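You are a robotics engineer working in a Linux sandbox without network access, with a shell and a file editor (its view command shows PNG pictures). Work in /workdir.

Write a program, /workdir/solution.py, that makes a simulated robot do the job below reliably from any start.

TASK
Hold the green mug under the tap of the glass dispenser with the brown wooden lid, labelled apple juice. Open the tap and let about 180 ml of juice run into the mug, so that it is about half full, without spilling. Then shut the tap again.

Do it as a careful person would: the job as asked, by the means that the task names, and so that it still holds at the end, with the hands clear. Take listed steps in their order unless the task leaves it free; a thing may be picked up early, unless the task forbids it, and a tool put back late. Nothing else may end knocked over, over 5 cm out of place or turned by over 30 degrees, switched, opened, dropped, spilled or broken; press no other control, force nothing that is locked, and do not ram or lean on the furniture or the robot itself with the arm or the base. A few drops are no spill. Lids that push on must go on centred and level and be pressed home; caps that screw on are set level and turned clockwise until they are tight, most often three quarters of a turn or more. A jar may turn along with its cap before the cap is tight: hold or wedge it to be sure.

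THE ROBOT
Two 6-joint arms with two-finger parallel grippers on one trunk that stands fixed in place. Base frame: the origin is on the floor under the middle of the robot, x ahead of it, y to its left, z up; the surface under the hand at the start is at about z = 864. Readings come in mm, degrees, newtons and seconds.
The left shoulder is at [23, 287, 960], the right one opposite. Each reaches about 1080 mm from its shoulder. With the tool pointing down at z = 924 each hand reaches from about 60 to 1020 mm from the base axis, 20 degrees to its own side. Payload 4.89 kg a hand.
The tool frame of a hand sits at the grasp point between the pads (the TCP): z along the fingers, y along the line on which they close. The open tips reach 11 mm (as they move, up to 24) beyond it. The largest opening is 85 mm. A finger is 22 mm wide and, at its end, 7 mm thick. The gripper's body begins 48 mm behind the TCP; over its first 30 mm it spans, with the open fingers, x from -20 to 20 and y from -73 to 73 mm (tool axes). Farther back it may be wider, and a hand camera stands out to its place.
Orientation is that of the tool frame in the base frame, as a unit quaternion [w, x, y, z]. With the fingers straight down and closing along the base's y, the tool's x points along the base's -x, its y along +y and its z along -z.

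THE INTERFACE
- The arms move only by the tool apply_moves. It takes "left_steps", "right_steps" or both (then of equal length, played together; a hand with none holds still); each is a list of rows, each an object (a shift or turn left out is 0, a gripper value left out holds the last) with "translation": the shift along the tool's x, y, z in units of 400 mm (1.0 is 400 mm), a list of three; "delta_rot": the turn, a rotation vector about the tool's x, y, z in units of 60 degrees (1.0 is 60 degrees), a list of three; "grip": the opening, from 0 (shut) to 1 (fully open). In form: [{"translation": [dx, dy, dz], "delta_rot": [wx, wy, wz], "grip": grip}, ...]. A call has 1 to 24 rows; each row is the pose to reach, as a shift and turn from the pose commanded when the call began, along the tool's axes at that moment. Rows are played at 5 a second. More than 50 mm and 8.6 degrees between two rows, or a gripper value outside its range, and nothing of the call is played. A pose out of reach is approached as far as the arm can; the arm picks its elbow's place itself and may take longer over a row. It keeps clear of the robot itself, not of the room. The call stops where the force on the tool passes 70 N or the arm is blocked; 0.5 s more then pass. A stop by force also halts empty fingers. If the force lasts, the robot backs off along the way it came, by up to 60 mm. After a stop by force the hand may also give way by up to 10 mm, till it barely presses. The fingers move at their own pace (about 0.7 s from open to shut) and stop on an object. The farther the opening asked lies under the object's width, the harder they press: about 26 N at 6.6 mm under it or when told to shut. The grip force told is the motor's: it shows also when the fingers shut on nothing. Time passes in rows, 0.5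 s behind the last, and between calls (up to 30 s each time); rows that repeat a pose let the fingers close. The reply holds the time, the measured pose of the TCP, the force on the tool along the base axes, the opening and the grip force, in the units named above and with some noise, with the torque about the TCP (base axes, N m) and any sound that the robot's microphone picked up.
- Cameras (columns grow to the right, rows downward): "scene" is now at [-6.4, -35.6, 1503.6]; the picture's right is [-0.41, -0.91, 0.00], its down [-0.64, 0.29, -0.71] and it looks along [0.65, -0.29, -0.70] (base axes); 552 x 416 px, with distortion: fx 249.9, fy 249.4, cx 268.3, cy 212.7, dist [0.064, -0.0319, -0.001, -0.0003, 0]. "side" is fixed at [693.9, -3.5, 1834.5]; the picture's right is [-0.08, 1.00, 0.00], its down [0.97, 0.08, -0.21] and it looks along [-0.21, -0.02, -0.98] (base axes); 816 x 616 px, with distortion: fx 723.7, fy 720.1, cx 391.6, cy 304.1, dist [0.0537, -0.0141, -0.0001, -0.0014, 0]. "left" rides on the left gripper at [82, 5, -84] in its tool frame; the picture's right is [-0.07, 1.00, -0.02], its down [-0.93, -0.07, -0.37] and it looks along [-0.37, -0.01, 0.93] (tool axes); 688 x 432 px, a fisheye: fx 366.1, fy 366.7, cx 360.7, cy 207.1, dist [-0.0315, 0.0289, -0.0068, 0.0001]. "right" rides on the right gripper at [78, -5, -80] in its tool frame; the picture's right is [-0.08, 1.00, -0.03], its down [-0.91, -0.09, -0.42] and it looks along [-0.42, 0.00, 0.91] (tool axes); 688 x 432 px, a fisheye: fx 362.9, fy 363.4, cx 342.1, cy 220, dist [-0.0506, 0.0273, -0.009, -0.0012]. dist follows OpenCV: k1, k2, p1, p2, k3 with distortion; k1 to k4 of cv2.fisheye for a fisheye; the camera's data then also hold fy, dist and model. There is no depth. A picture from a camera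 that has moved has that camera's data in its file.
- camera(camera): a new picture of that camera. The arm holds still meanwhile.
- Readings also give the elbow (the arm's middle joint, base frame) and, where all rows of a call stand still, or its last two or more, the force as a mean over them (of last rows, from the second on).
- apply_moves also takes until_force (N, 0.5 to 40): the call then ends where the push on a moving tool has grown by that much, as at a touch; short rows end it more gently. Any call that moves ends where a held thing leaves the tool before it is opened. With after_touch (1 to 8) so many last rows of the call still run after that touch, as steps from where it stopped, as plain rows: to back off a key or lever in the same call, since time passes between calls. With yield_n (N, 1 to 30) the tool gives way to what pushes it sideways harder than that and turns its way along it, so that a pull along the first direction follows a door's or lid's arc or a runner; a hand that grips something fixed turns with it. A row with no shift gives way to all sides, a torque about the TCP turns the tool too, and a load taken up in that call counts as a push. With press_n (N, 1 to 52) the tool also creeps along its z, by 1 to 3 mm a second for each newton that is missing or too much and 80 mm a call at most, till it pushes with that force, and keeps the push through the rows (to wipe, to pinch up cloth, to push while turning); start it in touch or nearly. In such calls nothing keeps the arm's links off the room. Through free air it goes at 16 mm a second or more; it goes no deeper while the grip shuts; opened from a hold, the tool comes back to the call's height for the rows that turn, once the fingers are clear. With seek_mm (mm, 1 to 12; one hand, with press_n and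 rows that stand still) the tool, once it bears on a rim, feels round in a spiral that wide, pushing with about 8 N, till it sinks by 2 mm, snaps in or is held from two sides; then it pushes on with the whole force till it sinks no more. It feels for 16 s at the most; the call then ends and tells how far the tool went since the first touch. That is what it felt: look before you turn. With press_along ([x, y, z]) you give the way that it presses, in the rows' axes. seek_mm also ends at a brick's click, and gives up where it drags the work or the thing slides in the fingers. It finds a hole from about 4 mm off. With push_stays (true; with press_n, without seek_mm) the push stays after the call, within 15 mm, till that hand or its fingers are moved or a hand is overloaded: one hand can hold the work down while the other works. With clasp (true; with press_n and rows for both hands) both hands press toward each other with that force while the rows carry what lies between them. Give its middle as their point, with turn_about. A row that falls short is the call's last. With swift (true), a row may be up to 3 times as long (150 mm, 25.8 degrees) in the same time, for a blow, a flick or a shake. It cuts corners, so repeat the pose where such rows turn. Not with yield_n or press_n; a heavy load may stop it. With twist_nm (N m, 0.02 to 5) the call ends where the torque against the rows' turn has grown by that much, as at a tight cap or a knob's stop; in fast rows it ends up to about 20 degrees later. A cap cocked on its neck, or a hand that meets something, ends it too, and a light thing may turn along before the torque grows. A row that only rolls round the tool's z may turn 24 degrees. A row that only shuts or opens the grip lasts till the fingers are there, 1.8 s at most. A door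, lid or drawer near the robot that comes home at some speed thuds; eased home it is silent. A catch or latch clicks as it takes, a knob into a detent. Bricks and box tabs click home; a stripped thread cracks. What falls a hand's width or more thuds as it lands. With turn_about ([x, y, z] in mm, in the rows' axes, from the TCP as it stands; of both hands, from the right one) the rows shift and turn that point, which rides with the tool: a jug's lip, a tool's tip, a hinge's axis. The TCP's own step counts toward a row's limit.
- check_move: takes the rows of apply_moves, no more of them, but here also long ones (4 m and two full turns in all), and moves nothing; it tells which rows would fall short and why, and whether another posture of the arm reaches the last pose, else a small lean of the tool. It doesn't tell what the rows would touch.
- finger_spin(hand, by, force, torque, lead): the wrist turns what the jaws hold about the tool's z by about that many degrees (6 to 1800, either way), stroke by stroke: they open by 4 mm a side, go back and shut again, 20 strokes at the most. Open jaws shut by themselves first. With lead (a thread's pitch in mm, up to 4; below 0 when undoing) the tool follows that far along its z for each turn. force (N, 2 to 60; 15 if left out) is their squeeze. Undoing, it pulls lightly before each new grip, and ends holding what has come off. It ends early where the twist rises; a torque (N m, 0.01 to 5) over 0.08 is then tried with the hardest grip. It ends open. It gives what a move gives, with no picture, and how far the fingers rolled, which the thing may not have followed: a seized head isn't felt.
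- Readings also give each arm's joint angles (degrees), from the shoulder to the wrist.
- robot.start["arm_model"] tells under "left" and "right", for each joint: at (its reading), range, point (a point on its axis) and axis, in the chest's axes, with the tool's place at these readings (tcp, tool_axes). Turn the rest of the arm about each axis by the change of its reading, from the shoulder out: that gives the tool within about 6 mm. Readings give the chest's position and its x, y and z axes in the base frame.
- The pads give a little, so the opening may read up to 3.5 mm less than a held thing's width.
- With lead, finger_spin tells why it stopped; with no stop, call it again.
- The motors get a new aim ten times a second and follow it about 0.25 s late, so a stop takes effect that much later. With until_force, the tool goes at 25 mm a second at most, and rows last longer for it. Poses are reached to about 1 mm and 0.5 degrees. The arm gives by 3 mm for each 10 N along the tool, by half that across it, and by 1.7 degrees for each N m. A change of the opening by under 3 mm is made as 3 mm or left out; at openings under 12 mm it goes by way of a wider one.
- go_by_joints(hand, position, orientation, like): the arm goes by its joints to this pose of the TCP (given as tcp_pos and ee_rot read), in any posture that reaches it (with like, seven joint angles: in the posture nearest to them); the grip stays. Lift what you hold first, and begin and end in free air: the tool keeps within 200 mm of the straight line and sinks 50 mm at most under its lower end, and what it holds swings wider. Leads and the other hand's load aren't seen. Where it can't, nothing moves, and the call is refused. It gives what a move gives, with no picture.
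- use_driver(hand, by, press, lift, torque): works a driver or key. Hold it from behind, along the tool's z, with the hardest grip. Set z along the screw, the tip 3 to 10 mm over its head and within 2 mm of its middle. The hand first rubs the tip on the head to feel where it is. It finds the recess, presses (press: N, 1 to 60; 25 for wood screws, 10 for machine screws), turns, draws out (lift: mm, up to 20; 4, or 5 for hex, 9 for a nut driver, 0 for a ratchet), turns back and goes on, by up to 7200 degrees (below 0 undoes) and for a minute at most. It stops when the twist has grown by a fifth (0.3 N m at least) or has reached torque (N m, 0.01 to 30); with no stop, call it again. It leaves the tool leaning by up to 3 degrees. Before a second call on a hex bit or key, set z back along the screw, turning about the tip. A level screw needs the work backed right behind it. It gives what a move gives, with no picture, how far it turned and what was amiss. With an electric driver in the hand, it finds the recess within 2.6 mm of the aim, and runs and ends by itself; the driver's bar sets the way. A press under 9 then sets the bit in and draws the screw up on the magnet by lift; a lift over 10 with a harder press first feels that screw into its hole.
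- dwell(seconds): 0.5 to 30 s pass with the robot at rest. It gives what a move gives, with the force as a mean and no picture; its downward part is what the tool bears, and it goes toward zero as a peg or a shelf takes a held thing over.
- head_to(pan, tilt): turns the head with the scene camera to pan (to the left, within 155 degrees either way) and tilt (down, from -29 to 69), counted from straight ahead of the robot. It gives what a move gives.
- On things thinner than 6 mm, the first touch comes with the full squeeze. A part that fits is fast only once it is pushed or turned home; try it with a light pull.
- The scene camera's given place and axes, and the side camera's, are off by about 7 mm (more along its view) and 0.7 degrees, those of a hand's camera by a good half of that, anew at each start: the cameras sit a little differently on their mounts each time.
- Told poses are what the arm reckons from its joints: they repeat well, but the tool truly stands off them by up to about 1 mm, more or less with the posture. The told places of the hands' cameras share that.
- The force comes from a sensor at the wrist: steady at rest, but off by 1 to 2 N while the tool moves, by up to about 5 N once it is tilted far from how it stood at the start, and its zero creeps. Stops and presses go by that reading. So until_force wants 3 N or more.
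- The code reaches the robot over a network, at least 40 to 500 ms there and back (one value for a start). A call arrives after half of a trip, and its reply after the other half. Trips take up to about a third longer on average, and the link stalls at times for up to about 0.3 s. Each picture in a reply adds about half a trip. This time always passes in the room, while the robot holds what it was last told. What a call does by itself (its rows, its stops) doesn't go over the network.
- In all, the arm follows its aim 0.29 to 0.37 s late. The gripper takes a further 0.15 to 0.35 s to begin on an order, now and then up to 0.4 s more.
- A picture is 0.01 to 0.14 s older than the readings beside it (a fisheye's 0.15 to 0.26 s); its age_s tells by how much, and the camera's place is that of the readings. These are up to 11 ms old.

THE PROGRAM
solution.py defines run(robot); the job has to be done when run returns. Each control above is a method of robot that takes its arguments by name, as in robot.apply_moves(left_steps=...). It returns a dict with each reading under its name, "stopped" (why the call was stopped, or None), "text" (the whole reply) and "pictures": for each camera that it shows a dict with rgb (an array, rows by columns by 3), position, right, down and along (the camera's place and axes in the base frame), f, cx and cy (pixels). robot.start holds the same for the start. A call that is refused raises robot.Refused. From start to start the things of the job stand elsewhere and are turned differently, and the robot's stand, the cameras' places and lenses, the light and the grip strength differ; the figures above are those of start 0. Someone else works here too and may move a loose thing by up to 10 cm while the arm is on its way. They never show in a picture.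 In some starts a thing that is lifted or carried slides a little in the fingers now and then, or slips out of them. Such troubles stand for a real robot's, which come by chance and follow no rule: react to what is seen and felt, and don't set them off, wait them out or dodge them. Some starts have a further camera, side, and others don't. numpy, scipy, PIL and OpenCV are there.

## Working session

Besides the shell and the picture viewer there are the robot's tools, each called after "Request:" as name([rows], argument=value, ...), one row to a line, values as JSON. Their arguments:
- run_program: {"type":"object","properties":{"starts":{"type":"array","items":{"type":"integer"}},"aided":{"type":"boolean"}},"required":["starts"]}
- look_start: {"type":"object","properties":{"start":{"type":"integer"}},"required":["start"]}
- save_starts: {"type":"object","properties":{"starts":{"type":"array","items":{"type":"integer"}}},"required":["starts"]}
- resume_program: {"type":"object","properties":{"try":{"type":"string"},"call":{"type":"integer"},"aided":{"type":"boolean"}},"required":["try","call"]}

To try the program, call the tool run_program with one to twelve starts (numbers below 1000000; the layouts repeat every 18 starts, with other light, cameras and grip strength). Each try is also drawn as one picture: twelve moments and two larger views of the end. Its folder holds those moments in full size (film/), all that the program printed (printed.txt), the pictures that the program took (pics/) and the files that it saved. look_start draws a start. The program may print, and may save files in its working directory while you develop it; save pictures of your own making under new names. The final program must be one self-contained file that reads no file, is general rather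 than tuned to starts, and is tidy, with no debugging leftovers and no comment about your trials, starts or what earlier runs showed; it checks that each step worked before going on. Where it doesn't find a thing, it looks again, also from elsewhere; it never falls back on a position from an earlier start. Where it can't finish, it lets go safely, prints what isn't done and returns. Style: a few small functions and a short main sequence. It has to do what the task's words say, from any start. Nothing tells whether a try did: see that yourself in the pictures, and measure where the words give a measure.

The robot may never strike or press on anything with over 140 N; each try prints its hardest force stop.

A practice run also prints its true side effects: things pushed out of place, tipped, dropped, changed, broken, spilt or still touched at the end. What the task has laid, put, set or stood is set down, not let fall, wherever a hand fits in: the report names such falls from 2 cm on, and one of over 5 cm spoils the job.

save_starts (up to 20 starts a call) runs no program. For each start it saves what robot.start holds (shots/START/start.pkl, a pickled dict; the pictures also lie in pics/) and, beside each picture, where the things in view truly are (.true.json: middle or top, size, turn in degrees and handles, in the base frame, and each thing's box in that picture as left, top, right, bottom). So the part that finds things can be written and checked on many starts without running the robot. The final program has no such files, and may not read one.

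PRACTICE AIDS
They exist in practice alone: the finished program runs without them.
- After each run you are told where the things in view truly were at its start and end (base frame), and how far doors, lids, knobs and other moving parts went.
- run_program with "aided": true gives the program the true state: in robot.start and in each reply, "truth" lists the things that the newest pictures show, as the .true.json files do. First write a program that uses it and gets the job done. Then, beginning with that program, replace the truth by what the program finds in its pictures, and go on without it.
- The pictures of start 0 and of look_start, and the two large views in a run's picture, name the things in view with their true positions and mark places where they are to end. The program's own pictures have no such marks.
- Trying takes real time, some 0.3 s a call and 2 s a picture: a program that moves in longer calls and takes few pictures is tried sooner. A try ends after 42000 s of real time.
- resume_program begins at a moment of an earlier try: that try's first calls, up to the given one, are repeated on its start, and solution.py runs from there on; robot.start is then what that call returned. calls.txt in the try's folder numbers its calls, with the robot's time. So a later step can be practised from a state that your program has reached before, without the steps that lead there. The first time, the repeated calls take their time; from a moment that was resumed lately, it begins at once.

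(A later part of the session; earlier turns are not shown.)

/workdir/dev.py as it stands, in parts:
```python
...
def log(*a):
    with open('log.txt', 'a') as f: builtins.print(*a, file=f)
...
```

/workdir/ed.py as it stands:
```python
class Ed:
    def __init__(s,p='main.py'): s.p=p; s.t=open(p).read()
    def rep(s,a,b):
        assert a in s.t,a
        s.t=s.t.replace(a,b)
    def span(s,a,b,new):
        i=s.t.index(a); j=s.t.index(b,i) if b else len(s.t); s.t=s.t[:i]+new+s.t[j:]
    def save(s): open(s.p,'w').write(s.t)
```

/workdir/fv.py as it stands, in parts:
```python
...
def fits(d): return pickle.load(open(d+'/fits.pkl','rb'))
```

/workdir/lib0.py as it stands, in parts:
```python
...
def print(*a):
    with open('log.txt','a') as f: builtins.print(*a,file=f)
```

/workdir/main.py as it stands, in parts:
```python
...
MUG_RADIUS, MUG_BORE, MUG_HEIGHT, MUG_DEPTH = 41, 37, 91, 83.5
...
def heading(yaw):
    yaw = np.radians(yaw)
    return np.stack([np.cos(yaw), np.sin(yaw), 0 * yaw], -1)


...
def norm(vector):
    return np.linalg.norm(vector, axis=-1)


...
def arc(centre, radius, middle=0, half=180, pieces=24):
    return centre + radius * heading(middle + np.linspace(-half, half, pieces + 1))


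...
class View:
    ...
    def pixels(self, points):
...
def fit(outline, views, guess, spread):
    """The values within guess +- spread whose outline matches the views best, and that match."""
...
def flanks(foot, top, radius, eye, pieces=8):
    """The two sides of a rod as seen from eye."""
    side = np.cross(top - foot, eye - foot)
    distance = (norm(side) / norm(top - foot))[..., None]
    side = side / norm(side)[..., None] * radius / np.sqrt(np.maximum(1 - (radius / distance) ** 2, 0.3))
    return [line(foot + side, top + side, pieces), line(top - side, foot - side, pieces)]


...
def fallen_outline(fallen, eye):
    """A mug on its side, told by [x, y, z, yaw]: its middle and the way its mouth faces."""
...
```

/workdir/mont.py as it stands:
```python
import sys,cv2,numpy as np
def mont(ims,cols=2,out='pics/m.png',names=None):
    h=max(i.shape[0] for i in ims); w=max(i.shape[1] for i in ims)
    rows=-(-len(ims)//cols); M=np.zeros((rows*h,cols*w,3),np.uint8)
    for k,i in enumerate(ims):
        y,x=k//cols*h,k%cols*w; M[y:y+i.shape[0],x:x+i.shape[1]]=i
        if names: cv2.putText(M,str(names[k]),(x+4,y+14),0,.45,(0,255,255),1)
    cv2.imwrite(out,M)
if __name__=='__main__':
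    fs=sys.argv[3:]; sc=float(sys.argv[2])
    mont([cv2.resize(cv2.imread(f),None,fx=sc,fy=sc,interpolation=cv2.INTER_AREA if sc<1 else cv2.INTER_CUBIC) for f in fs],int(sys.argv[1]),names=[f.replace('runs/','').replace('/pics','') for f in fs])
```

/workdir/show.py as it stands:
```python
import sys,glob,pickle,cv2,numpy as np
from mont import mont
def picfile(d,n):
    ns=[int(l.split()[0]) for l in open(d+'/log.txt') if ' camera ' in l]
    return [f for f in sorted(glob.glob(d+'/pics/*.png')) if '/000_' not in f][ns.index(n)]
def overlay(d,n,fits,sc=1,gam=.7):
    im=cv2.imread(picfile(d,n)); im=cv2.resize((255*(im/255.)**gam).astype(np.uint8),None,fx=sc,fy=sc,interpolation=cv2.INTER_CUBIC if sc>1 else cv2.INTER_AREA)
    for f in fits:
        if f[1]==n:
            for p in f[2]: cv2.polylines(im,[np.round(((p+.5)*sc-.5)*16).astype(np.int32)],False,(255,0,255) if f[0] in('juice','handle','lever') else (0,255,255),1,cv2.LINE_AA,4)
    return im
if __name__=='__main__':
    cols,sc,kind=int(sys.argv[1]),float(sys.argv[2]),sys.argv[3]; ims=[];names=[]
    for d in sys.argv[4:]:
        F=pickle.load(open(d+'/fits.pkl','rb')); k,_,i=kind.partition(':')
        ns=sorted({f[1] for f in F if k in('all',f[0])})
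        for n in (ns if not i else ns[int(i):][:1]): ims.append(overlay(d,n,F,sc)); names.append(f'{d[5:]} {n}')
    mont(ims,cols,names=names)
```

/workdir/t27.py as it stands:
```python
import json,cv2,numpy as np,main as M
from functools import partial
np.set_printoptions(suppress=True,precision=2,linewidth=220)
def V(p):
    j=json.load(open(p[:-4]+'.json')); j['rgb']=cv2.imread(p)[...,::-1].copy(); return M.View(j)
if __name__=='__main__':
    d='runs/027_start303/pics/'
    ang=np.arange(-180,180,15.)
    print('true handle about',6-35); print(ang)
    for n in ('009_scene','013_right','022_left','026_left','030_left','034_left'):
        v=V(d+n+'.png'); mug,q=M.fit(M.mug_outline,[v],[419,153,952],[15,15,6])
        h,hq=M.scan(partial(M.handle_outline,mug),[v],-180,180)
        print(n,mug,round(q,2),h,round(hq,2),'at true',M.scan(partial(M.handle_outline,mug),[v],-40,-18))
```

Request:
run_program(starts=[403,411,9,13], aided=true)

```text
start 403: the program ran to its end; ended at 422 s after 223 calls; force stops 0; side effects: none; picture: runs/033_start403/film.png
truly, at the start (base frame, mm): mug middle [392.0, -83.0, 905.0], turned -112.0 degrees; filter upper tank middle [590.0, 297.0, 1189.0], turned -119.0 degrees; juice dispenser tap middle [595.0, 91.0, 1066.0], turned to 0.0 degrees (shut 0.0, open 60.0); juice dispenser lid middle [671.0, 19.0, 1231.0], turned -133.0 degrees; water filter tap middle [494.0, 350.0, 1066.0], turned to 0.0 degrees (shut 0.0, open 60.0); water filter middle [566.0, 310.0, 998.0], turned -119.0 degrees; juice dispenser middle [652.0, 37.0, 1038.0], turned -133.0 degrees; juice glass middle [352.0, 172.0, 909.0], turned 127.0 degrees; juice glass middle [371.0, 69.0, 909.0], turned -177.0 degrees; mini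 cherry jam middle [432.0, -246.0, 885.0], turned -15.0 degrees; mini cherry jam middle [404.0, -288.0, 885.0], turned -16.0 degrees; granola dispenser lid middle [773.0, -305.0, 1360.0], turned -83.0 degrees
truly, at the end (base frame, mm): mug middle [581.0, 96.0, 905.0], turned 20.0 degrees; filter upper tank middle [590.0, 297.0, 1189.0], turned -119.0 degrees; water filter tap middle [494.0, 350.0, 1066.0], turned to 0.0 degrees (shut 0.0, open 60.0); water filter middle [566.0, 310.0, 998.0], turned -119.0 degrees; granola dispenser lid middle [773.0, -305.0, 1360.0], turned -83.0 degrees; juice dispenser tap middle [596.0, 92.0, 1066.0], turned to 0.0 degrees (shut 0.0, open 60.0); granola dispenser crank middle [698.0, -313.0, 1052.0], turned to 0.0 degrees (shut 0.0, open 360.0); water jug middle [355.0, 467.0, 944.0], turned -133.0 degrees; juice dispenser lid middle [670.0, 19.0, 1231.0], turned -133.0 degrees; mini cherry jam middle [404.0, -288.0, 885.0], turned -16.0 degrees; mini apricot jam middle [464.0, -327.0, 885.0], turned -32.0 degrees; mini cherry jam middle [432.0, -246.0, 885.0], turned -15.0 degrees; juice glass middle [352.0, 172.0, 909.0], turned 127.0 degrees
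truly, parts that move: juice dispenser tap turns from 0 (shut) to 60 (open) degrees: 0 at the start, 0 to 24.3 on the way, 0 at the end; water filter tap turns from 0 (shut) to 60 (open) degrees: 0 at the start, 0 to 0 on the way, 0 at the end; granola dispenser crank turns from 0 (shut) to 360 (open) degrees: 0 at the start, 0 to 0 on the way, 0 at the end; maple syrup pump slides from 0 (shut) to 13 (open) mm: -0 at the start, -0 to -0 on the way, -0 at the end; buffet top drawer slides from 0 (shut) to 380 (open) mm: 0 at the start, 0 to 0 on the way, 0 at the end
Setback: the mug was not seen standing where it was expected.
Done: about 180 ml are in the mug, the tap is shut.

start 411: the program ran to its end; ended at 284 s after 151 calls; force stops 0; side effects: none; picture: runs/033_start411/film.png
truly, at the start (base frame, mm): mug middle [432.0, 150.0, 907.0], turned 6.0 degrees; juice dispenser lid middle [650.0, 304.0, 1233.0], turned -28.0 degrees; water filter tap middle [510.0, 570.0, 1069.0], turned to 0.0 degrees (shut 0.0, open 60.0); filter upper tank middle [617.0, 595.0, 1192.0], turned -77.0 degrees; juice dispenser middle [638.0, 280.0, 1041.0], turned -28.0 degrees; mini apricot jam middle [390.0, -63.0, 887.0], turned -67.0 degrees; mini cherry jam middle [363.0, 4.0, 887.0], turned -51.0 degrees; mini apricot jam middle [437.0, -45.0, 887.0], turned -85.0 degrees; granola dispenser crank middle [658.0, -76.0, 1055.0], turned to 0.0 degrees (shut 0.0, open 360.0); mini cherry jam middle [410.0, 22.0, 887.0], turned -50.0 degrees; juice dispenser tap middle [601.0, 211.0, 1069.0], turned to 0.0 degrees (shut 0.0, open 60.0); mini honey middle [414.0, -127.0, 887.0], turned -43.0 degrees; water filter middle [590.0, 589.0, 1001.0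], turned -77.0 degrees; mini honey middle [463.0, -109.0, 887.0], turned -81.0 degrees; jam tray middle [437.0, -82.0, 871.0], turned -68.0 degrees; mini plum jam middle [443.0, -192.0, 887.0], turned -67.0 degrees
truly, at the end (base frame, mm): mug middle [561.0, 183.0, 907.0], turned -150.0 degrees; juice dispenser lid middle [650.0, 300.0, 1233.0], turned -27.0 degrees; juice dispenser tap middle [603.0, 209.0, 1069.0], turned to 0.0 degrees (shut 0.0, open 60.0); corn flakes dispenser lid middle [748.0, -321.0, 1363.0], turned -87.0 degrees; juice dispenser middle [638.0, 279.0, 1041.0], turned -27.0 degrees; water filter tap middle [510.0, 570.0, 1069.0], turned to 0.0 degrees (shut 0.0, open 60.0); filter upper tank middle [617.0, 595.0, 1192.0], turned -77.0 degrees; corn flakes dispenser crank middle [673.0, -326.0, 1055.0], turned to 0.0 degrees (shut 0.0, open 360.0); juice glass middle [403.0, 369.0, 911.0], turned 150.0 degrees; granola dispenser lid middle [734.0, -72.0, 1363.0], turned -87.0 degrees; cereal bowl middle [452.0, -389.0, 892.0], turned -177.0 degrees; juice glass middle [398.0, 480.0, 911.0], turned -168.0 degrees
truly, parts that move: water filter tap turns from 0 (shut) to 60 (open) degrees: 0 at the start, 0 to 0 on the way, 0 at the end; granola dispenser crank turns from 0 (shut) to 360 (open) degrees: 0 at the start, 0 to 0 on the way, 0 at the end; juice dispenser tap turns from 0 (shut) to 60 (open) degrees: 0 at the start, 0 to 22.3 on the way, 0 at the end; corn flakes dispenser crank turns from 0 (shut) to 360 (open) degrees: 0 at the start, 0 to 0 on the way, 0 at the end; maple syrup pump slides from 0 (shut) to 13 (open) mm: -0 at the start, -0 to -0 on the way, -0 at the end
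Done: about 174 ml are in the mug, the tap is shut.

start 9: the program ran to its end; ended at 327 s after 143 calls; force stops 0; side effects: none; picture: runs/033_start9/film.png
truly, at the start (base frame, mm): mug middle [450.0, -17.0, 910.0], turned 19.0 degrees; water filter tap middle [620.0, 344.0, 1071.0], turned to 0.0 degrees (shut 0.0, open 60.0); filter upper tank middle [721.0, 300.0, 1195.0], turned -114.0 degrees; water filter middle [696.0, 311.0, 1003.0], turned -114.0 degrees; juice glass middle [476.0, 277.0, 914.0], turned -148.0 degrees; water jug middle [486.0, 426.0, 949.0], turned -139.0 degrees; juice glass middle [470.0, 157.0, 914.0], turned 132.0 degrees; juice dispenser tap middle [679.0, 9.0, 1071.0], turned to 0.0 degrees (shut 0.0, open 60.0); juice dispenser lid middle [758.0, -59.0, 1236.0], turned -131.0 degrees; juice dispenser middle [738.0, -42.0, 1043.0], turned -131.0 degrees
truly, at the end (base frame, mm): mug middle [657.0, 23.0, 910.0], turned 6.0 degrees; water filter tap middle [620.0, 344.0, 1071.0], turned to 0.0 degrees (shut 0.0, open 60.0); filter upper tank middle [721.0, 300.0, 1195.0], turned -114.0 degrees; water jug middle [486.0, 426.0, 949.0], turned -139.0 degrees; juice glass middle [476.0, 277.0, 914.0], turned -148.0 degrees; water filter middle [696.0, 311.0, 1003.0], turned -114.0 degrees; mini apricot jam middle [506.0, -315.0, 889.0], turned -91.0 degrees
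truly, parts that move: water filter tap turns from 0 (shut) to 60 (open) degrees: 0 at the start, 0 to 0 on the way, 0 at the end; juice dispenser tap turns from 0 (shut) to 60 (open) degrees: 0 at the start, 0 to 24.9 on the way, 0 at the end; maple syrup pump slides from 0 (shut) to 13 (open) mm: -0 at the start, -0 to -0 on the way, -0 at the end; granola dispenser crank turns from 0 (shut) to 360 (open) degrees: 0 at the start, 0 to 0 on the way, 0 at the end; buffet top drawer slides from 0 (shut) to 380 (open) mm: 0 at the start, 0 to 0 on the way, 0 at the end
Setback: the mug lies on its side where no hand can take it.
Done: about 185 ml are in the mug, the tap is shut.

start 13: the program ran to its end; ended at 133 s after 66 calls; force stops 0; side effects: mug tipped; picture: runs/033_start13/film.png
truly, at the start (base frame, mm): mug middle [454.0, 94.0, 898.0], turned 130.0 degrees; granola dispenser crank middle [702.0, -310.0, 1046.0], turned to 0.0 degrees (shut 0.0, open 360.0); granola dispenser lid middle [777.0, -305.0, 1354.0], turned -86.0 degrees; filter upper tank middle [671.0, 345.0, 1183.0], turned -131.0 degrees; water filter tap middle [587.0, 417.0, 1059.0], turned to 0.0 degrees (shut 0.0, open 60.0); juice dispenser tap middle [610.0, 43.0, 1059.0], turned to 0.0 degrees (shut 0.0, open 60.0); mini apricot jam middle [504.0, -272.0, 877.0], turned -64.0 degrees; mini apricot jam middle [467.0, -305.0, 877.0], turned -47.0 degrees; mini honey middle [551.0, -323.0, 877.0], turned -60.0 degrees; mini honey middle [512.0, -357.0, 877.0], turned -22.0 degrees; juice dispenser lid middle [715.0, 43.0, 1224.0], turned -90.0 degrees; mini cherry jam middle [456.0, -218.0, 877.0], turned -30.0 degrees; mini cherry jam middle [418.0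, -252.0, 877.0], turned -30.0 degrees; water filter middle [650.0, 363.0, 991.0], turned -131.0 degrees; jam tray middle [517.0, -306.0, 862.0], turned -48.0 degrees; mini plum jam middle [600.0, -373.0, 877.0], turned -34.0 degrees
truly, at the end (base frame, mm): mug middle [529.0, 61.0, 889.0], turned -50.0 degrees; filter upper tank middle [671.0, 345.0, 1183.0], turned -131.0 degrees; water filter tap middle [587.0, 417.0, 1059.0], turned to 0.0 degrees (shut 0.0, open 60.0); granola dispenser lid middle [777.0, -305.0, 1354.0], turned -86.0 degrees; water filter middle [650.0, 363.0, 991.0], turned -131.0 degrees; granola dispenser crank middle [702.0, -310.0, 1046.0], turned to 0.0 degrees (shut 0.0, open 360.0); juice glass middle [380.0, 312.0, 902.0], turned -134.0 degrees; water jug middle [396.0, 486.0, 937.0], turned -136.0 degrees; juice glass middle [388.0, 204.0, 902.0], turned -133.0 degrees; juice dispenser tap middle [610.0, 43.0, 1059.0], turned to 0.0 degrees (shut 0.0, open 60.0); juice dispenser lid middle [715.0, 43.0, 1224.0], turned -90.0 degrees
truly, parts that move: granola dispenser crank turns from 0 (shut) to 360 (open) degrees: 0 at the start, 0 to 0 on the way, 0 at the end; water filter tap turns from 0 (shut) to 60 (open) degrees: 0 at the start, 0 to 0 on the way, 0 at the end; juice dispenser tap turns from 0 (shut) to 60 (open) degrees: 0 at the start, 0 to 0 on the way, 0 at the end; maple syrup pump slides from 0 (shut) to 13 (open) mm: -0 at the start, -0 to -0 on the way, -0 at the end; buffet top drawer slides from 0 (shut) to 380 (open) mm: 0 at the start, 0 to 0 on the way, 0 at the end
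Setback: the mug lies on its side where no hand can take it.
Setback: the mug lies on its side where no hand can take it.
Setback: the mug lies on its side where no hand can take it.
Not done: no juice is in the mug.
```

```bash
cd /workdir && cat > rr.sh <<'E'
for d in "$@"; do echo ==== $d; grep "LAY" $d/log.txt; sed -n '/LAID/,/== fetch_mug True/p' $d/log.txt | grep "TRUE mug\|righting\|==\|stopped\|scene\|fallen.*\] *$\|fallen.* 0.[4-9]. *$\| 5 \[" | uniq | cut -c1-150 | awk '/TRUE/{if($0==l)next; l=$0} {print}'; done
E
bash rr.sh runs/033_start{403,411,9,13}
```

```text
==== runs/033_start403
LAY 0.03871549484656102 310.29603802988015
   TRUE mug [393.4 -75.5 937. ] -174.0 89
  fit21 fallen [392.3 -75.8 897.7 -50.4] 0.73 
36 camera scene
  fit22 fallen [403.5 -76.5 895.3 310.7] 0.74 
  fit23 fallen [404.  -77.2 894.9 -49. ] 0.74 
  fit24 fallen [404.9 -79.2 894.7 -50.4] 0.74 
  fit25 fallen [404.9 -79.1 895.  309.6] 0.74 
  righting [404.  -77.2 894.9 -49. ] -1 z [-0.5  0.5 -0.7] > [ 0.   0.7 -0.7]
   TRUE mug [393.4 -76.5 937. ] -174.0 89
  fit27 fallen [385.5 -75.4 892.  -48.9] 0.43 
  righting [385.5 -75.4 892.  -48.9] -1 z [-0.5  0.5 -0.7] > [ 0.   0.7 -0.7]
  fit29 fallen [385.5 -74.8 891.2 -48.7] 0.44 [0.43, 0.45]
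  righting [385.5 -74.8 891.2 -48.7] -1 z [-0.5  0.5 -0.7] > [ 0.   0.7 -0.7]
   TRUE mug [392.4 -76.5 937. ] -174.0 89
  fit31 fallen [388.  -76.7 888.3 130.7] 0.46 [0.42, 0.46, 0.49]
  righting [388.  -76.7 888.3 130.7] -1 z [ 0.2 -0.2 -1. ] > [-0.1  1.  -0.3]
== stand_mug_up None amount 0 flow - placed False
   TRUE mug [392.4 -76.5 936. ] -174.0 89
  fit33 fallen [391.5 -75.6 894.6 -50.7] 0.72 
51 camera scene
  fit34 fallen [402.9 -76.9 895.  310.9] 0.74 
  fit35 fallen [402.1 -76.6 895.1 -49.4] 0.74 
  fit36 fallen [403.  -77.8 894.9 -49.4] 0.74 
  fit37 fallen [403.5 -78.2 894.7 310.3] 0.74 
  righting [402.9 -76.9 895.  310.9] -1 z [-0.5  0.5 -0.7] > [ 0.   0.7 -0.7]
  fit39 fallen [384.2 -75.5 892.  311.4] 0.42 
  righting [384.2 -75.5 892.  311.4] -1 z [-0.5  0.5 -0.7] > [ 0.   0.7 -0.7]
  fit41 fallen [384.1 -75.1 890.5 311.5] 0.43 [0.42, 0.44]
  righting [384.1 -75.1 890.5 311.5] -1 z [-0.5  0.5 -0.7] > [ 0.   0.7 -0.7]
  fit43 fallen [387.2 -77.3 888.6 490.5] 0.45 [0.38, 0.47, 0.49]
  righting [387.2 -77.3 888.6 490.5] -1 z [ 0.2 -0.2 -1. ] > [-0.1  1.  -0.3]
== stand_mug_up None amount 0 flow - placed False
   TRUE mug [391.4 -77.5 936. ] -174.0 89
  fit45 fallen [391.  -76.9 894.9 -51.6] 0.73 
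66 camera scene
  fit46 fallen [402.1 -78.1 895.1 309.8] 0.74 
  fit47 fallen [401.9 -78.2 894.7 -50.8] 0.74 
  fit48 fallen [401.7 -78.1 895.  -51. ] 0.74 
  fit49 fallen [402.3 -78.6 894.8 309. ] 0.74 
  righting [402.3 -78.6 894.8 309. ] -1 z [-0.4  0.5 -0.7] > [ 0.   0.7 -0.7]
  fit51 fallen [383.9 -76.4 891.8 310.9] 0.43 
  righting [383.9 -76.4 891.8 310.9] -1 z [-0.5  0.5 -0.7] > [ 0.   0.7 -0.7]
  fit53 fallen [383.5 -75.4 889.9 311.4] 0.44 [0.43, 0.45]
  righting [383.5 -75.4 889.9 311.4] -1 z [-0.5  0.5 -0.7] > [ 0.   0.7 -0.7]
  fit55 fallen [386.5 -78.  888.  490.8] 0.45 [0.4, 0.45, 0.49]
  righting [386.5 -78.  888.  490.8] -1 z [ 0.2 -0.2 -1. ] > [-0.1  1.  -0.3]
== stand_mug_up None amount 0 flow - placed False
  fit57 fallen [390.1 -76.6 893.3 -51.2] 0.72 
81 camera scene
  fit58 fallen [401.4 -79.  894.8 309.7] 0.75 
  fit59 fallen [401.4 -78.8 894.8 -49.2] 0.75 
  fit60 fallen [401.  -79.2 895.1 -50. ] 0.75 
  fit61 fallen [401.3 -79.1 894.9 309.2] 0.75 
  righting [401.4 -78.8 894.8 -49.2] -1 z [-0.5  0.5 -0.7] > [ 0.   0.7 -0.7]
  fit63 fallen [383.4 -77.4 892.  -48.6] 0.43 
  righting [383.4 -77.4 892.  -48.6] -1 z [-0.5  0.5 -0.7] > [ 0.   0.7 -0.7]
  fit65 fallen [382.5 -76.  889.5 -48.3] 0.44 [0.43, 0.45]
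  righting [382.5 -76.  889.5 -48.3] -1 z [-0.5  0.5 -0.7] > [ 0.   0.7 -0.7]
   TRUE mug [390.4 -77.5 936. ] -174.0 89
  fit67 fallen [ 385.9  -78.8  888.5 -229. ] 0.45 [0.4, 0.46, 0.49]
  righting [ 385.9  -78.8  888.5 -229. ] -1 z [ 0.2 -0.2 -1. ] > [-0.1  1.  -0.3]
== stand_mug_up None amount 0 flow - placed False
   TRUE mug [390.4 -78.5 936. ] -174.0 89
  fit69 fallen [389.2 -77.9 894.1 -50.4] 0.73 
96 camera scene
   TRUE mug [390.4 -78.5 935. ] -174.0 89
  fit70 fallen [399.7 -79.5 895.3 309. ] 0.74 
  fit71 fallen [399.8 -79.3 894.7 -50.4] 0.74 
  fit72 fallen [400.5 -79.4 894.8 -50.1] 0.74 
  fit73 fallen [400.1 -79.7 894.9 308.7] 0.74 
  righting [400.5 -79.4 894.8 -50.1] -1 z [-0.4  0.5 -0.7] > [ 0.   0.7 -0.7]
  fit75 fallen [382.7 -78.2 891.9 -48.6] 0.42 
  righting [382.7 -78.2 891.9 -48.6] -1 z [-0.5  0.5 -0.7] > [ 0.   0.7 -0.7]
  fit77 fallen [381.9 -76.9 889.8 -48.4] 0.44 [0.42, 0.46]
  righting [381.9 -76.9 889.8 -48.4] -1 z [-0.5  0.5 -0.7] > [ 0.   0.7 -0.7]
  fit79 fallen [ 384.9  -79.1  887.9 -229.2] 0.45 [0.41, 0.46, 0.48]
  righting [ 384.9  -79.1  887.9 -229.2] -1 z [ 0.2 -0.2 -1. ] > [-0.1  1.  -0.3]
== stand_mug_up None amount 0 flow - placed False
108 camera scene
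   TRUE mug [389.4 -78.5 935. ] -174.0 89
  fit92 fallen [388.1 -79.1 896.7 -51. ] 0.74 
121 camera scene
  fit93 fallen [399.9 -81.  893.7 309.1] 0.75 
  fit94 fallen [399.7 -80.6 894.  308.5] 0.75 
  fit95 fallen [384.8 -95.2 895.9 189.1] 0.64 
  fit96 fallen [399.5 -80.5 893.8 309.2] 0.75 
  righting [399.5 -80.5 893.8 309.2] -1 z [-0.4  0.5 -0.7] > [-0.3  0.6 -0.7]
  fit98 fallen [383.  -80.3 890.9 130.2] 0.42 
  righting [383.  -80.3 890.9 130.2] -1 z [ 0.2 -0.2 -1. ] > [-0.1  1.  -0.3]
   TRUE mug [389.4 -79.5 935. ] -174.0 89
  fit100 fallen [385.  -80.2 893.8 -52.2] 0.43 [0.34, 0.52]
  righting [385.  -80.2 893.8 -52.2] -1 z [-0.4  0.5 -0.7] > [ 0.   0.7 -0.7]
  fit102 fallen [384.2 -80.3 896.8 -50.8] 0.45 [0.37, 0.55, 0.44]
  righting [384.2 -80.3 896.8 -50.8] -1 z [-0.4  0.5 -0.7] > [ 0.   0.7 -0.7]
132 250.3 R 8 5 [399.8, -99.2, 900.5] F [3.3, 1.1, -3.1] w 85.0 0.0  
137 266.4 R 16 5 [409.4, -51.8, 932.8] F [2.2, 1.9, -1.9] w 81.5 65.6 stopped in row 6 (right hand): the force on the tool changed by as much as was a
== stand_mug_up None amount 0 flow - placed False
   TRUE mug [410.6 -48.7 950. ] 22.0 0
148 287.1 R 10 5 [413.1, -48.9, 928.4] F [-1.4, 0.5, -0.3] w 85.0 0.1  
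151 295.0 R 14 6 [477.3, 8.6, 941.4] F [-1.6, 1.1, -1.2] w 80.7 68.2 stopped in row 7 (right hand): the force on the tool changed by as much as was as
== fetch_mug False amount 0 flow - placed False
152 296.4 R 16 5 [477.3, 8.5, 941.4] F [-1.3, 1.0, -0.9] w 80.7 68.5 stopped in row 3 (right hand): the force on the tool changed by as much as was as
   TRUE mug [465.1   2.8 950. ] 31.0 0
163 315.6 R 8 5 [465.2, 0.4, 930.2] F [0.9, 1.9, -2.2] w 85.0 0.1  
167 327.7 R 5 5 [565.4, 94.2, 934.6] F [-0.9, 1.1, -2.6] w 81.1 60.7  
== fetch_mug True amount 0 flow - placed False
==== runs/033_start411
LAY 0.027651810790079435 217.14804953725906
   TRUE mug [440.6 144.2 954. ] 92.0 89
  fit39 fallen [ 441.1  147.   903.3 -143.4] 0.64 
59 camera scene
  fit40 fallen [450.9 152.7 900.3 218.4] 0.60 
  fit41 fallen [450.3 152.3 900.5 217.8] 0.60 
  fit42 fallen [477.8 158.9 900.5 314.8] 0.40 
  fit43 fallen [452.  154.4 900.3 218.8] 0.59 
  righting [450.9 152.7 900.3 218.4] -1 z [ 0.4  0.3 -0.9] > [ 0.6 -0.7 -0.5]
  fit45 fallen [442.1 150.1 897.3 221. ] 0.46 
  righting [442.1 150.1 897.3 221. ] -1 z [ 0.4  0.3 -0.9] > [ 0.6 -0.6 -0.5]
  fit47 fallen [444.3 151.  894.6 219. ] 0.47 [0.46, 0.48]
  righting [444.3 151.  894.6 219. ] -1 z [ 0.4  0.3 -0.9] > [ 0.6 -0.6 -0.5]
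  fit49 fallen [443.8 150.1 896.1 218.7] 0.47 [0.46, 0.47, 0.48]
  righting [443.8 150.1 896.1 218.7] -1 z [ 0.4  0.3 -0.9] > [ 0.6 -0.6 -0.5]
70 145.2 R 8 5 [424.6, 134.5, 899.0] F [0.5, 1.5, -0.3] w 85.3 0.0  
75 161.2 R 16 5 [474.3, 133.8, 934.3] F [1.4, -0.6, -0.6] w 81.3 45.8 stopped in row 10 (right hand): the force on the tool changed by as much as was 
== stand_mug_up None amount 0 flow - placed False
   TRUE mug [475.4 134.1 952. ] 171.0 0
87 185.4 L 10 5 [477.1, 134.2, 932.8] F [0.5, 1.0, -0.8] w 85.3 0.1  
91 195.4 L 5 5 [575.9, 186.0, 941.0] F [0.8, 1.2, -2.5] w 80.0 54.4  
== fetch_mug True amount 0 flow - placed False
==== runs/033_start9
LAY 0.03334570507447584 281.724565661245
   TRUE mug [479.5   6.7 938. ] 139.0 89
  fit18 fallen [478.5  10.7 900.1 -97.6] 0.58 
36 camera scene
  fit19 fallen [483.6  15.7 902.5 264.1] 0.77 
  fit20 fallen [484.   15.7 902.7 262.9] 0.77 
  fit21 fallen [461.5  16.  903.1 160. ] 0.62 
  fit22 fallen [480.5  16.1 906.2 263.5] 0.77 
  righting [484.   15.7 902.7 262.9] 1 z [ 0.1  0.7 -0.7] > [ 0.6  0.4 -0.7]
  fit24 fallen [472.7   9.9 901.8 263.1] 0.42 
  righting [472.7   9.9 901.8 263.1] 1 z [ 0.1  0.7 -0.7] > [ 0.6  0.3 -0.7]
  fit26 fallen [473.7   9.9 898.9  82.7] 0.41 [0.39, 0.42]
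45 camera scene
  fit36 fallen [477.5   9.7 902.6 -99.4] 0.59 
58 camera scene
  fit37 fallen [480.6  15.6 905.3 265.5] 0.76 
  fit38 fallen [481.2  15.4 905.7 264.8] 0.76 
  fit39 fallen [469.6  16.1 911.2 -94.4] 0.69 
  fit40 fallen [469.6  15.8 911.2 265.1] 0.69 
  righting [480.6  15.6 905.3 265.5] 1 z [ 0.1  0.7 -0.7] > [ 0.6  0.4 -0.7]
  fit42 fallen [471.4  12.2 905.2 263.6] 0.42 
  righting [471.4  12.2 905.2 263.6] 1 z [ 0.1  0.7 -0.7] > [ 0.4  0.6 -0.7]
  fit44 fallen [471.5  10.6 907.8 262.6] 0.43 [0.42, 0.43]
  righting [471.5  10.6 907.8 262.6] 1 z [ 0.1  0.7 -0.7] > [ 0.4  0.6 -0.7]
  fit46 fallen [472.7  11.4 905.6 261.9] 0.42 [0.42, 0.43, 0.42]
  righting [472.7  11.4 905.6 261.9] 1 z [ 0.1  0.7 -0.7] > [ 0.4  0.6 -0.7]
69 161.7 L 8 5 [469.5, -11.9, 908.9] F [-0.3, -0.7, -0.1] w 85.3 0.1  
74 181.2 L 16 5 [502.2, 37.2, 936.4] F [-0.1, -0.6, -2.8] w 80.7 70.7 stopped in row 13 (left hand): the force on the tool changed by as much as was a
== stand_mug_up None amount 0 flow - placed False
   TRUE mug [505.1  41.8 955. ] 0.0 0
86 211.1 R 11 5 [503.3, 41.2, 935.9] F [0.5, 1.5, -1.7] w 85.3 0.0  
90 223.6 R 5 5 [640.9, 25.8, 946.4] F [-0.6, 1.3, -5.5] w 79.7 56.2  
== fetch_mug True amount 0 flow - placed False
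==== runs/033_start13
LAY 0.0882461715264573 186.49157488017744
   TRUE mug [523.7  73.5 934. ] -85.0 89
  fit22 fallen [517.   71.  887.3  40.4] 0.61 
36 camera scene
  fit23 fallen [515.3  74.6 890.   39.6] 0.75 
  fit24 fallen [514.9  74.8 889.7 400.2] 0.75 
  fit25 fallen [513.3  74.4 891.8  40.2] 0.75 
  fit26 fallen [532.4  76.7 891.7 467.9] 0.47 
38 camera scene
  fit40 fallen [516.9  70.8 886.8  38.2] 0.58 
51 camera scene
  fit41 fallen [515.4  74.8 890.3 399.6] 0.75 
  fit42 fallen [514.3  74.5 890.6  39.9] 0.75 
  fit43 fallen [534.9  77.2 889.9 468.7] 0.47 
  fit44 fallen [519.1  77.2 889.9 218.8] 0.75 
53 camera scene
  fit58 fallen [ 519.6   67.1  894.9 -137.4] 0.54 
66 camera scene
  fit59 fallen [514.2  74.8 891.1  39.7] 0.75 
  fit60 fallen [515.6  75.1 889.8 398.8] 0.75 
  fit61 fallen [515.1  75.2 890.6  40.6] 0.75 
  fit62 fallen [534.4  77.  890.2 468. ] 0.46 
```

```bash
cd /workdir && cat > t39.py <<'E'
from t27 import *
import pickle,sys
from mont import mont
from show import picfile
S={'033_start403':([21,22,27,31,100],[392,-76,898,-50]),'033_start411':([39,40,45,47,49],[441,147,903,217]),'033_start9':([18,19,24,26,46],[478,10,903,262]),'033_start13':([22,23,40,41,58],[517,71,892,220])}
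def load():
    for d,(ids,true) in S.items():
        F=pickle.load(open(f'runs/{d}/fits.pkl','rb'))
        for i in ids:
            f=F[i]; v=V(picfile('runs/'+d,f[1])); v.eye=f[5]; yield f'{d[9:]} {i}',v,np.array(true,float),f[3]
def draw(v,f):
    im=v.picture['rgb'][...,::-1].copy()
    for c,_,_ in M.fallen_outline(f[None,None],v.eye): cv2.polylines(im,[(v.pixels(c)[0]*8).astype(np.int32)],False,(255,0,255),1,cv2.LINE_AA,3)
    c=v.pixels(f[:3]); r=max(40,int(90*v.picture['f']/M.norm(f[:3]-v.eye)))
    return cv2.resize(cv2.getRectSubPix(im,(2*r,2*r),tuple(map(float,c))),(300,300))
if __name__=='__main__':
    D=list(load()); mont([draw(v,f) for n,v,t,f in D],5,names=[d[0] for d in D])
E
python3 t39.py
```

```text
(no output)
```

View /workdir/pics/m.png

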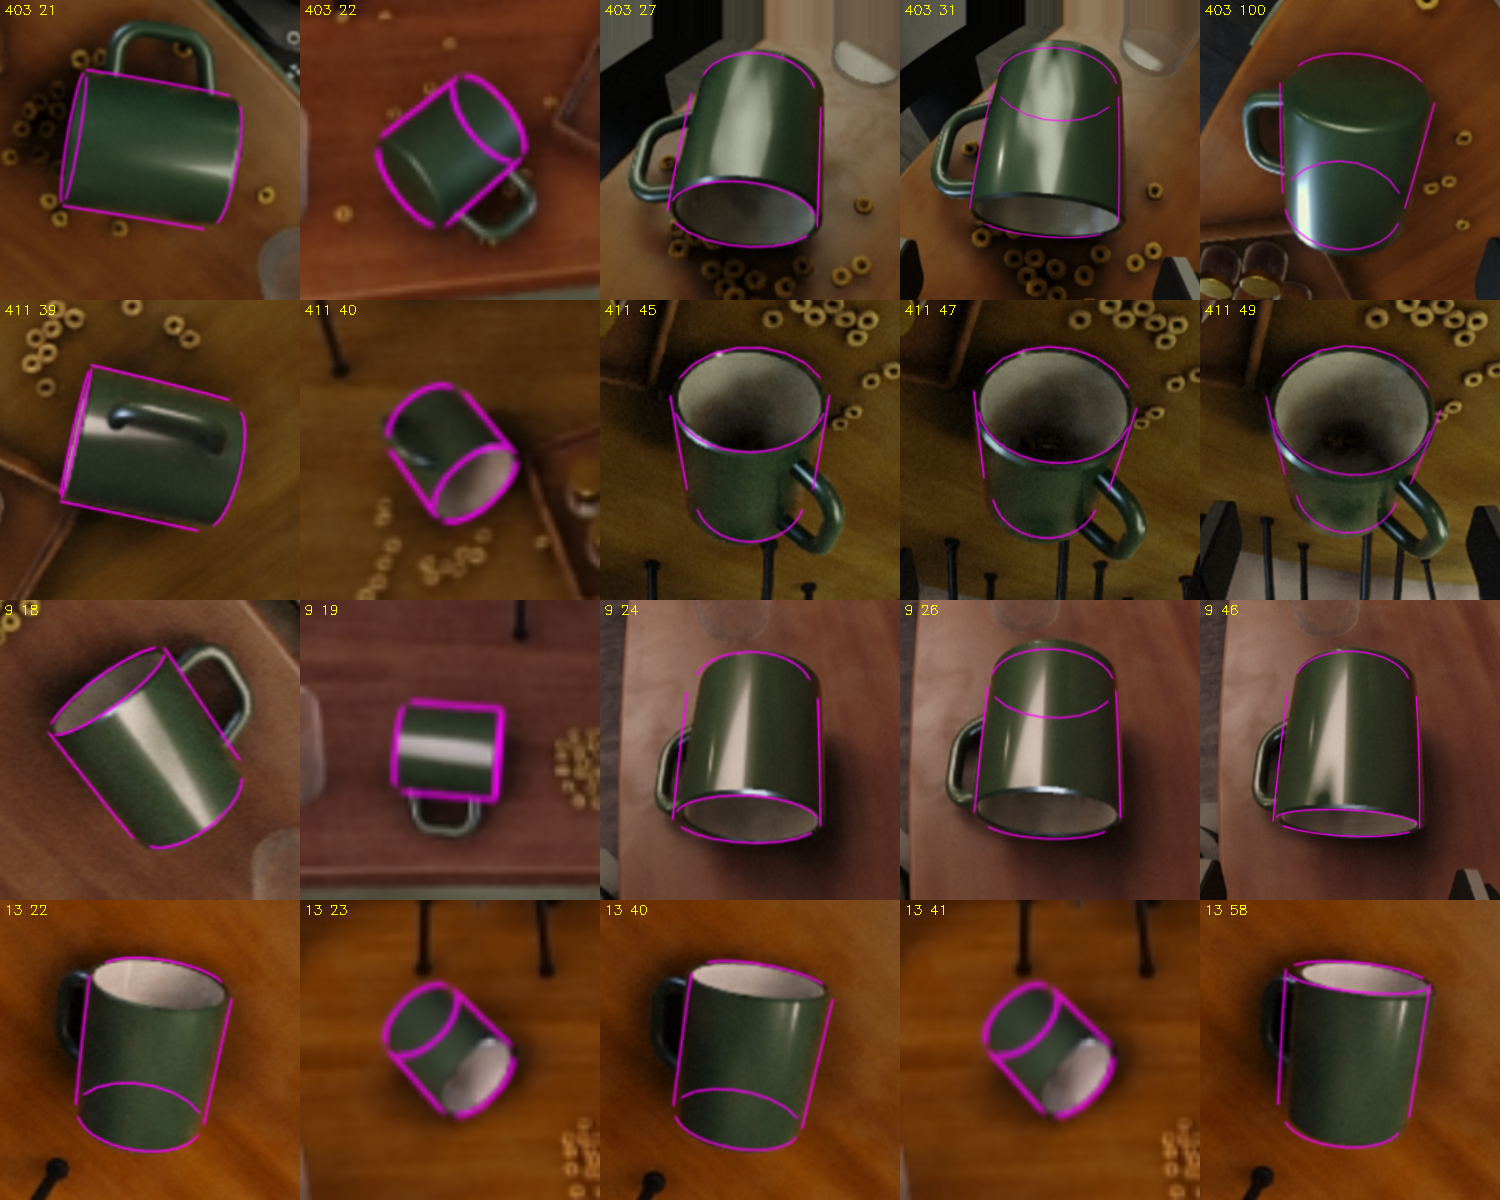

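```bash
cd /workdir && python3 - <<'E'
from ed import Ed
e=Ed()
e.span('def fallen_outline','def handle_outline','''def fallen_outline(fallen, eye):
    """A mug on its side, told by [x, y, z, yaw]: its middle and the way its mouth faces."""
    middle, mouth = fallen[..., :3], heading(fallen[..., 3])
    edges = flanks(middle - 42 * mouth, middle + 42 * mouth, MUG_RADIUS, eye, 14)
    for outward in (mouth, -mouth):
        end, right = middle + MUG_HEIGHT / 2 * outward, np.cross(outward, eye - middle)
        right /= norm(right)[..., None]
        bulge = np.cross(outward, right) * np.sign(((eye - end) * outward).sum(-1, keepdims=True))
        edges.append(end + arc(0, MUG_RADIUS - 1, 90, 70, 14) @ np.hstack([right, bulge, outward]))
    return [(edge, TONE, WIDTH) for edge in edges]


''')
e.save()
E
cat > t40.py <<'E'
from t39 import *
D=list(load())
for d,n,t in (('030_start403','031_right',[452.5,-55,904,248]),('030_start403','027_right',[452.5,-55,904,248]),('030_start403','078_scene',[452.5,-55,904,248]),('030_start411','043_scene',[327,160,907,275]),('030_start411','029_left',[327,160,907,275]),('014_start8','025_right',[400,-132,906,38]),('014_start8','029_right',[400,-132,906,38]),('019_start15','033_scene',[368,178,895,12]),('019_start15','029_left',[368,178,900,12]),('019_start15','025_left',[368,178,900,12])):
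    D.append((d[9:]+n,V(f'runs/{d}/pics/{n}.png'),np.array(t,float),0))
G,K=M.GREEN,M.DARK
if __name__=='__main__':
  for name,tone,w in (('G5',G,5),('G10',G,10),('G+K/3',G+K/3,5),('G+K/3 10',G+K/3,10),('G+K',G+K,4),('(G+K)/2',(G+K)/2,5),('G+K/2',G+K/2,5)):
    M.TONE,M.WIDTH=tone,w; R=[];ims=[]
    for n,v,t,_ in D:
        f,q=M.fit(M.fallen_outline,[v],t,[25,25,3,90]); R.append([(f-t)[:3]@M.heading(t[3]+90),(f-t)[:3]@M.heading(t[3]),f[3]-t[3],q*100]); ims.append(draw(v,f))
    print(name); print(np.array(R).T.round().astype(int))
  mont(ims,6,names=[d[0] for d in D])
E
python3 t40.py
```

```text
G5
[[  1   9  -2  -3  -7   1   1  -3  -2   0   1   7  -4  -5  -4   0  -4   0  -3   0   2  -7   8  11  11   0  -5  -1  12 -20]
 [  0   9  -2  -1   2   0  -9   0   2  -1   0  -7   1  -1   0   0  -3   0  -3   0   0   0 -10  -5  13   2  -4   4  -5 -23]
 [  1   0  -3   2   1   0   2   4   5   2  -2   1   1   0  -1   1   0  -1  -1  -1  -1   0   2   1  88   6  -3   2  -4  -6]
 [ 80  85  44  54  70  67  67  49  49  52  63  77  46  50  51  67  87  63  86  64  73  61  83  68  46  65  77  63  48  31]]
G10
[[  1   8  -4  -3  -7   1   2  -2  -2   0   1   6  -5  -5  -5   6  -3   0  -5  -1   2  -7   7  11  -1   0  -6   0  11 -20]
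 [  0   9  -1  -1   3   0 -10   1   2  -1   0  -7   1  -1   0   1  -3   0  -3   0   1   0 -11  -6   1   1  -4   4  -5 -23]
 [  1   1   2   2   1   0   2   4   5   2  -2   0   0   0   0  15   0  -1   0  -1  -1   0   0   0   1   4  -3   1  -5  -6]
 [ 82  89  49  59  73  73  74  53  54  56  68  83  54  56  56  70  90  68  90  69  76  66  87  77  45  66  80  71  50  35]]
G+K/3
[[  1   9  -2  -2  -7   2   2  -2  -2   0   1   7  -8  -4  -4   7  -4   6  -3  -1   1  -6   7  11  11  -1  -5  -2  12 -23]
 [  0  10  -1  -1   3   0  -8   2   2   0   1  -7   1   0   0   1  -2   3  -1   0   2  -1 -11  -6  13   2  -3   3  -6  -2]
 [  1   0  -2   0   1   0   4   4   5   2  -1   0 -12   0  -1  12   1   2   1  -1  -1   0   0   0  88   6  -3   3  -3  -8]
 [ 81  89  52  59  70  63  62  45  47  51  63  78  53  51  52  67  87  59  86  61  71  59  85  68  51  67  76  63  46  34]]
G+K/3 10
[[  1   9  -2  -2  -7   1   1   0  -2   0   1   7  -8  -6  -5   6  -4   7  -4   7   1  -5   8  11  10  -1  -6   0  -4 -20]
 [  0   8   0  -1   3   0  -5   4   2   4   1  -7   1   0   1   3  -1   2   0   2   2  -1 -11  -6  13   2  -4   4  -6 -22]
 [  1   0  -1  -1   1   0   4   4   5   2  -3  -1 -10  -3  -2  14   1   2   1   1  -1   1  -2   1  88   6  -3  -1  -4  -9]
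 [ 83  92  54  59  73  71  68  49  50  54  67  84  57  58  58  72  89  67  89  65  75  65  89  77  48  68  80  71  48  39]]
G+K
[[  2  10  -2  -2  -7   4   7   9   9   0   1   7  -7 -10 -10   6  -5   6  -5   6  -1 -14   7  10  11  -1  -9 -20   0 -24]
 [  0   8   1   2   3  -2  -1   8  11   5   3  -5   2   0   3   2   3   3   3   3   4   5  -8  -1  13   1  -3   6  -6   0]
 [  1  -1   0   0   2   5  12 -10  -7   2  -3  -5 -11 -12 -12   9   1   2   1   2  -2   6  -5  -5  88   6   2  48  -2  -5]
 [ 77  90  63  60  66  56  61  45  47  55  62  74  61  56  51  68  86  67  86  64  68  61  84  66  56  70  72  67  54  52]]
(G+K)/2
[[  1   9  -2  -2  -8   4   7   9   9   1   0   7  -7 -10 -11   6  -5   6  -5  15  -1 -14   6  10  11  -1  -3 -20   0 -26]
 [  1   8   1   0   3  -2  -1   9  11   6   3  -7   2   1   3   3   3   3   4  -8   3   5  -8  -1  13   1  -3   7  -5   2]
 [  0  -2  -1  -1   2   5  15 -10  -7   2  -3  -1 -11 -13 -12  10   2   2   2  80  -2   6  -4  -6  88   6  -2  48  -2  -1]
 [ 60  71  44  45  51  41  40  32  34  38  42  52  43  40  38  51  63  49  63  47  51  44  63  47  43  54  57  48  39  37]]
G+K/2
[[  1   9  -2  -2  -7   2   3   9   0   0   1   7  -8 -11  -4   6  -3   6  -3  -1   1 -14   7  11  11  -1  -5 -18   0 -24]
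 [  0   9  -1   0   3   0  -5   8   5   5   2  -7   1   0   1   1  -1   3   0   1   2   5 -10  -7  13   1  -3   5  -5  -1]
 [  1   0  -1   0   1   0   5 -10   3   2  -1  -1 -11 -12  -1  12   1   2   1  -1  -2   7  -1   2  88   6  -3  37  -2  -9]
 [ 81  90  55  60  69  60  59  43  45  50  62  78  56  53  52  67  87  61  86  60  70  59  85  68  53  68  75  64  48  41]]
```

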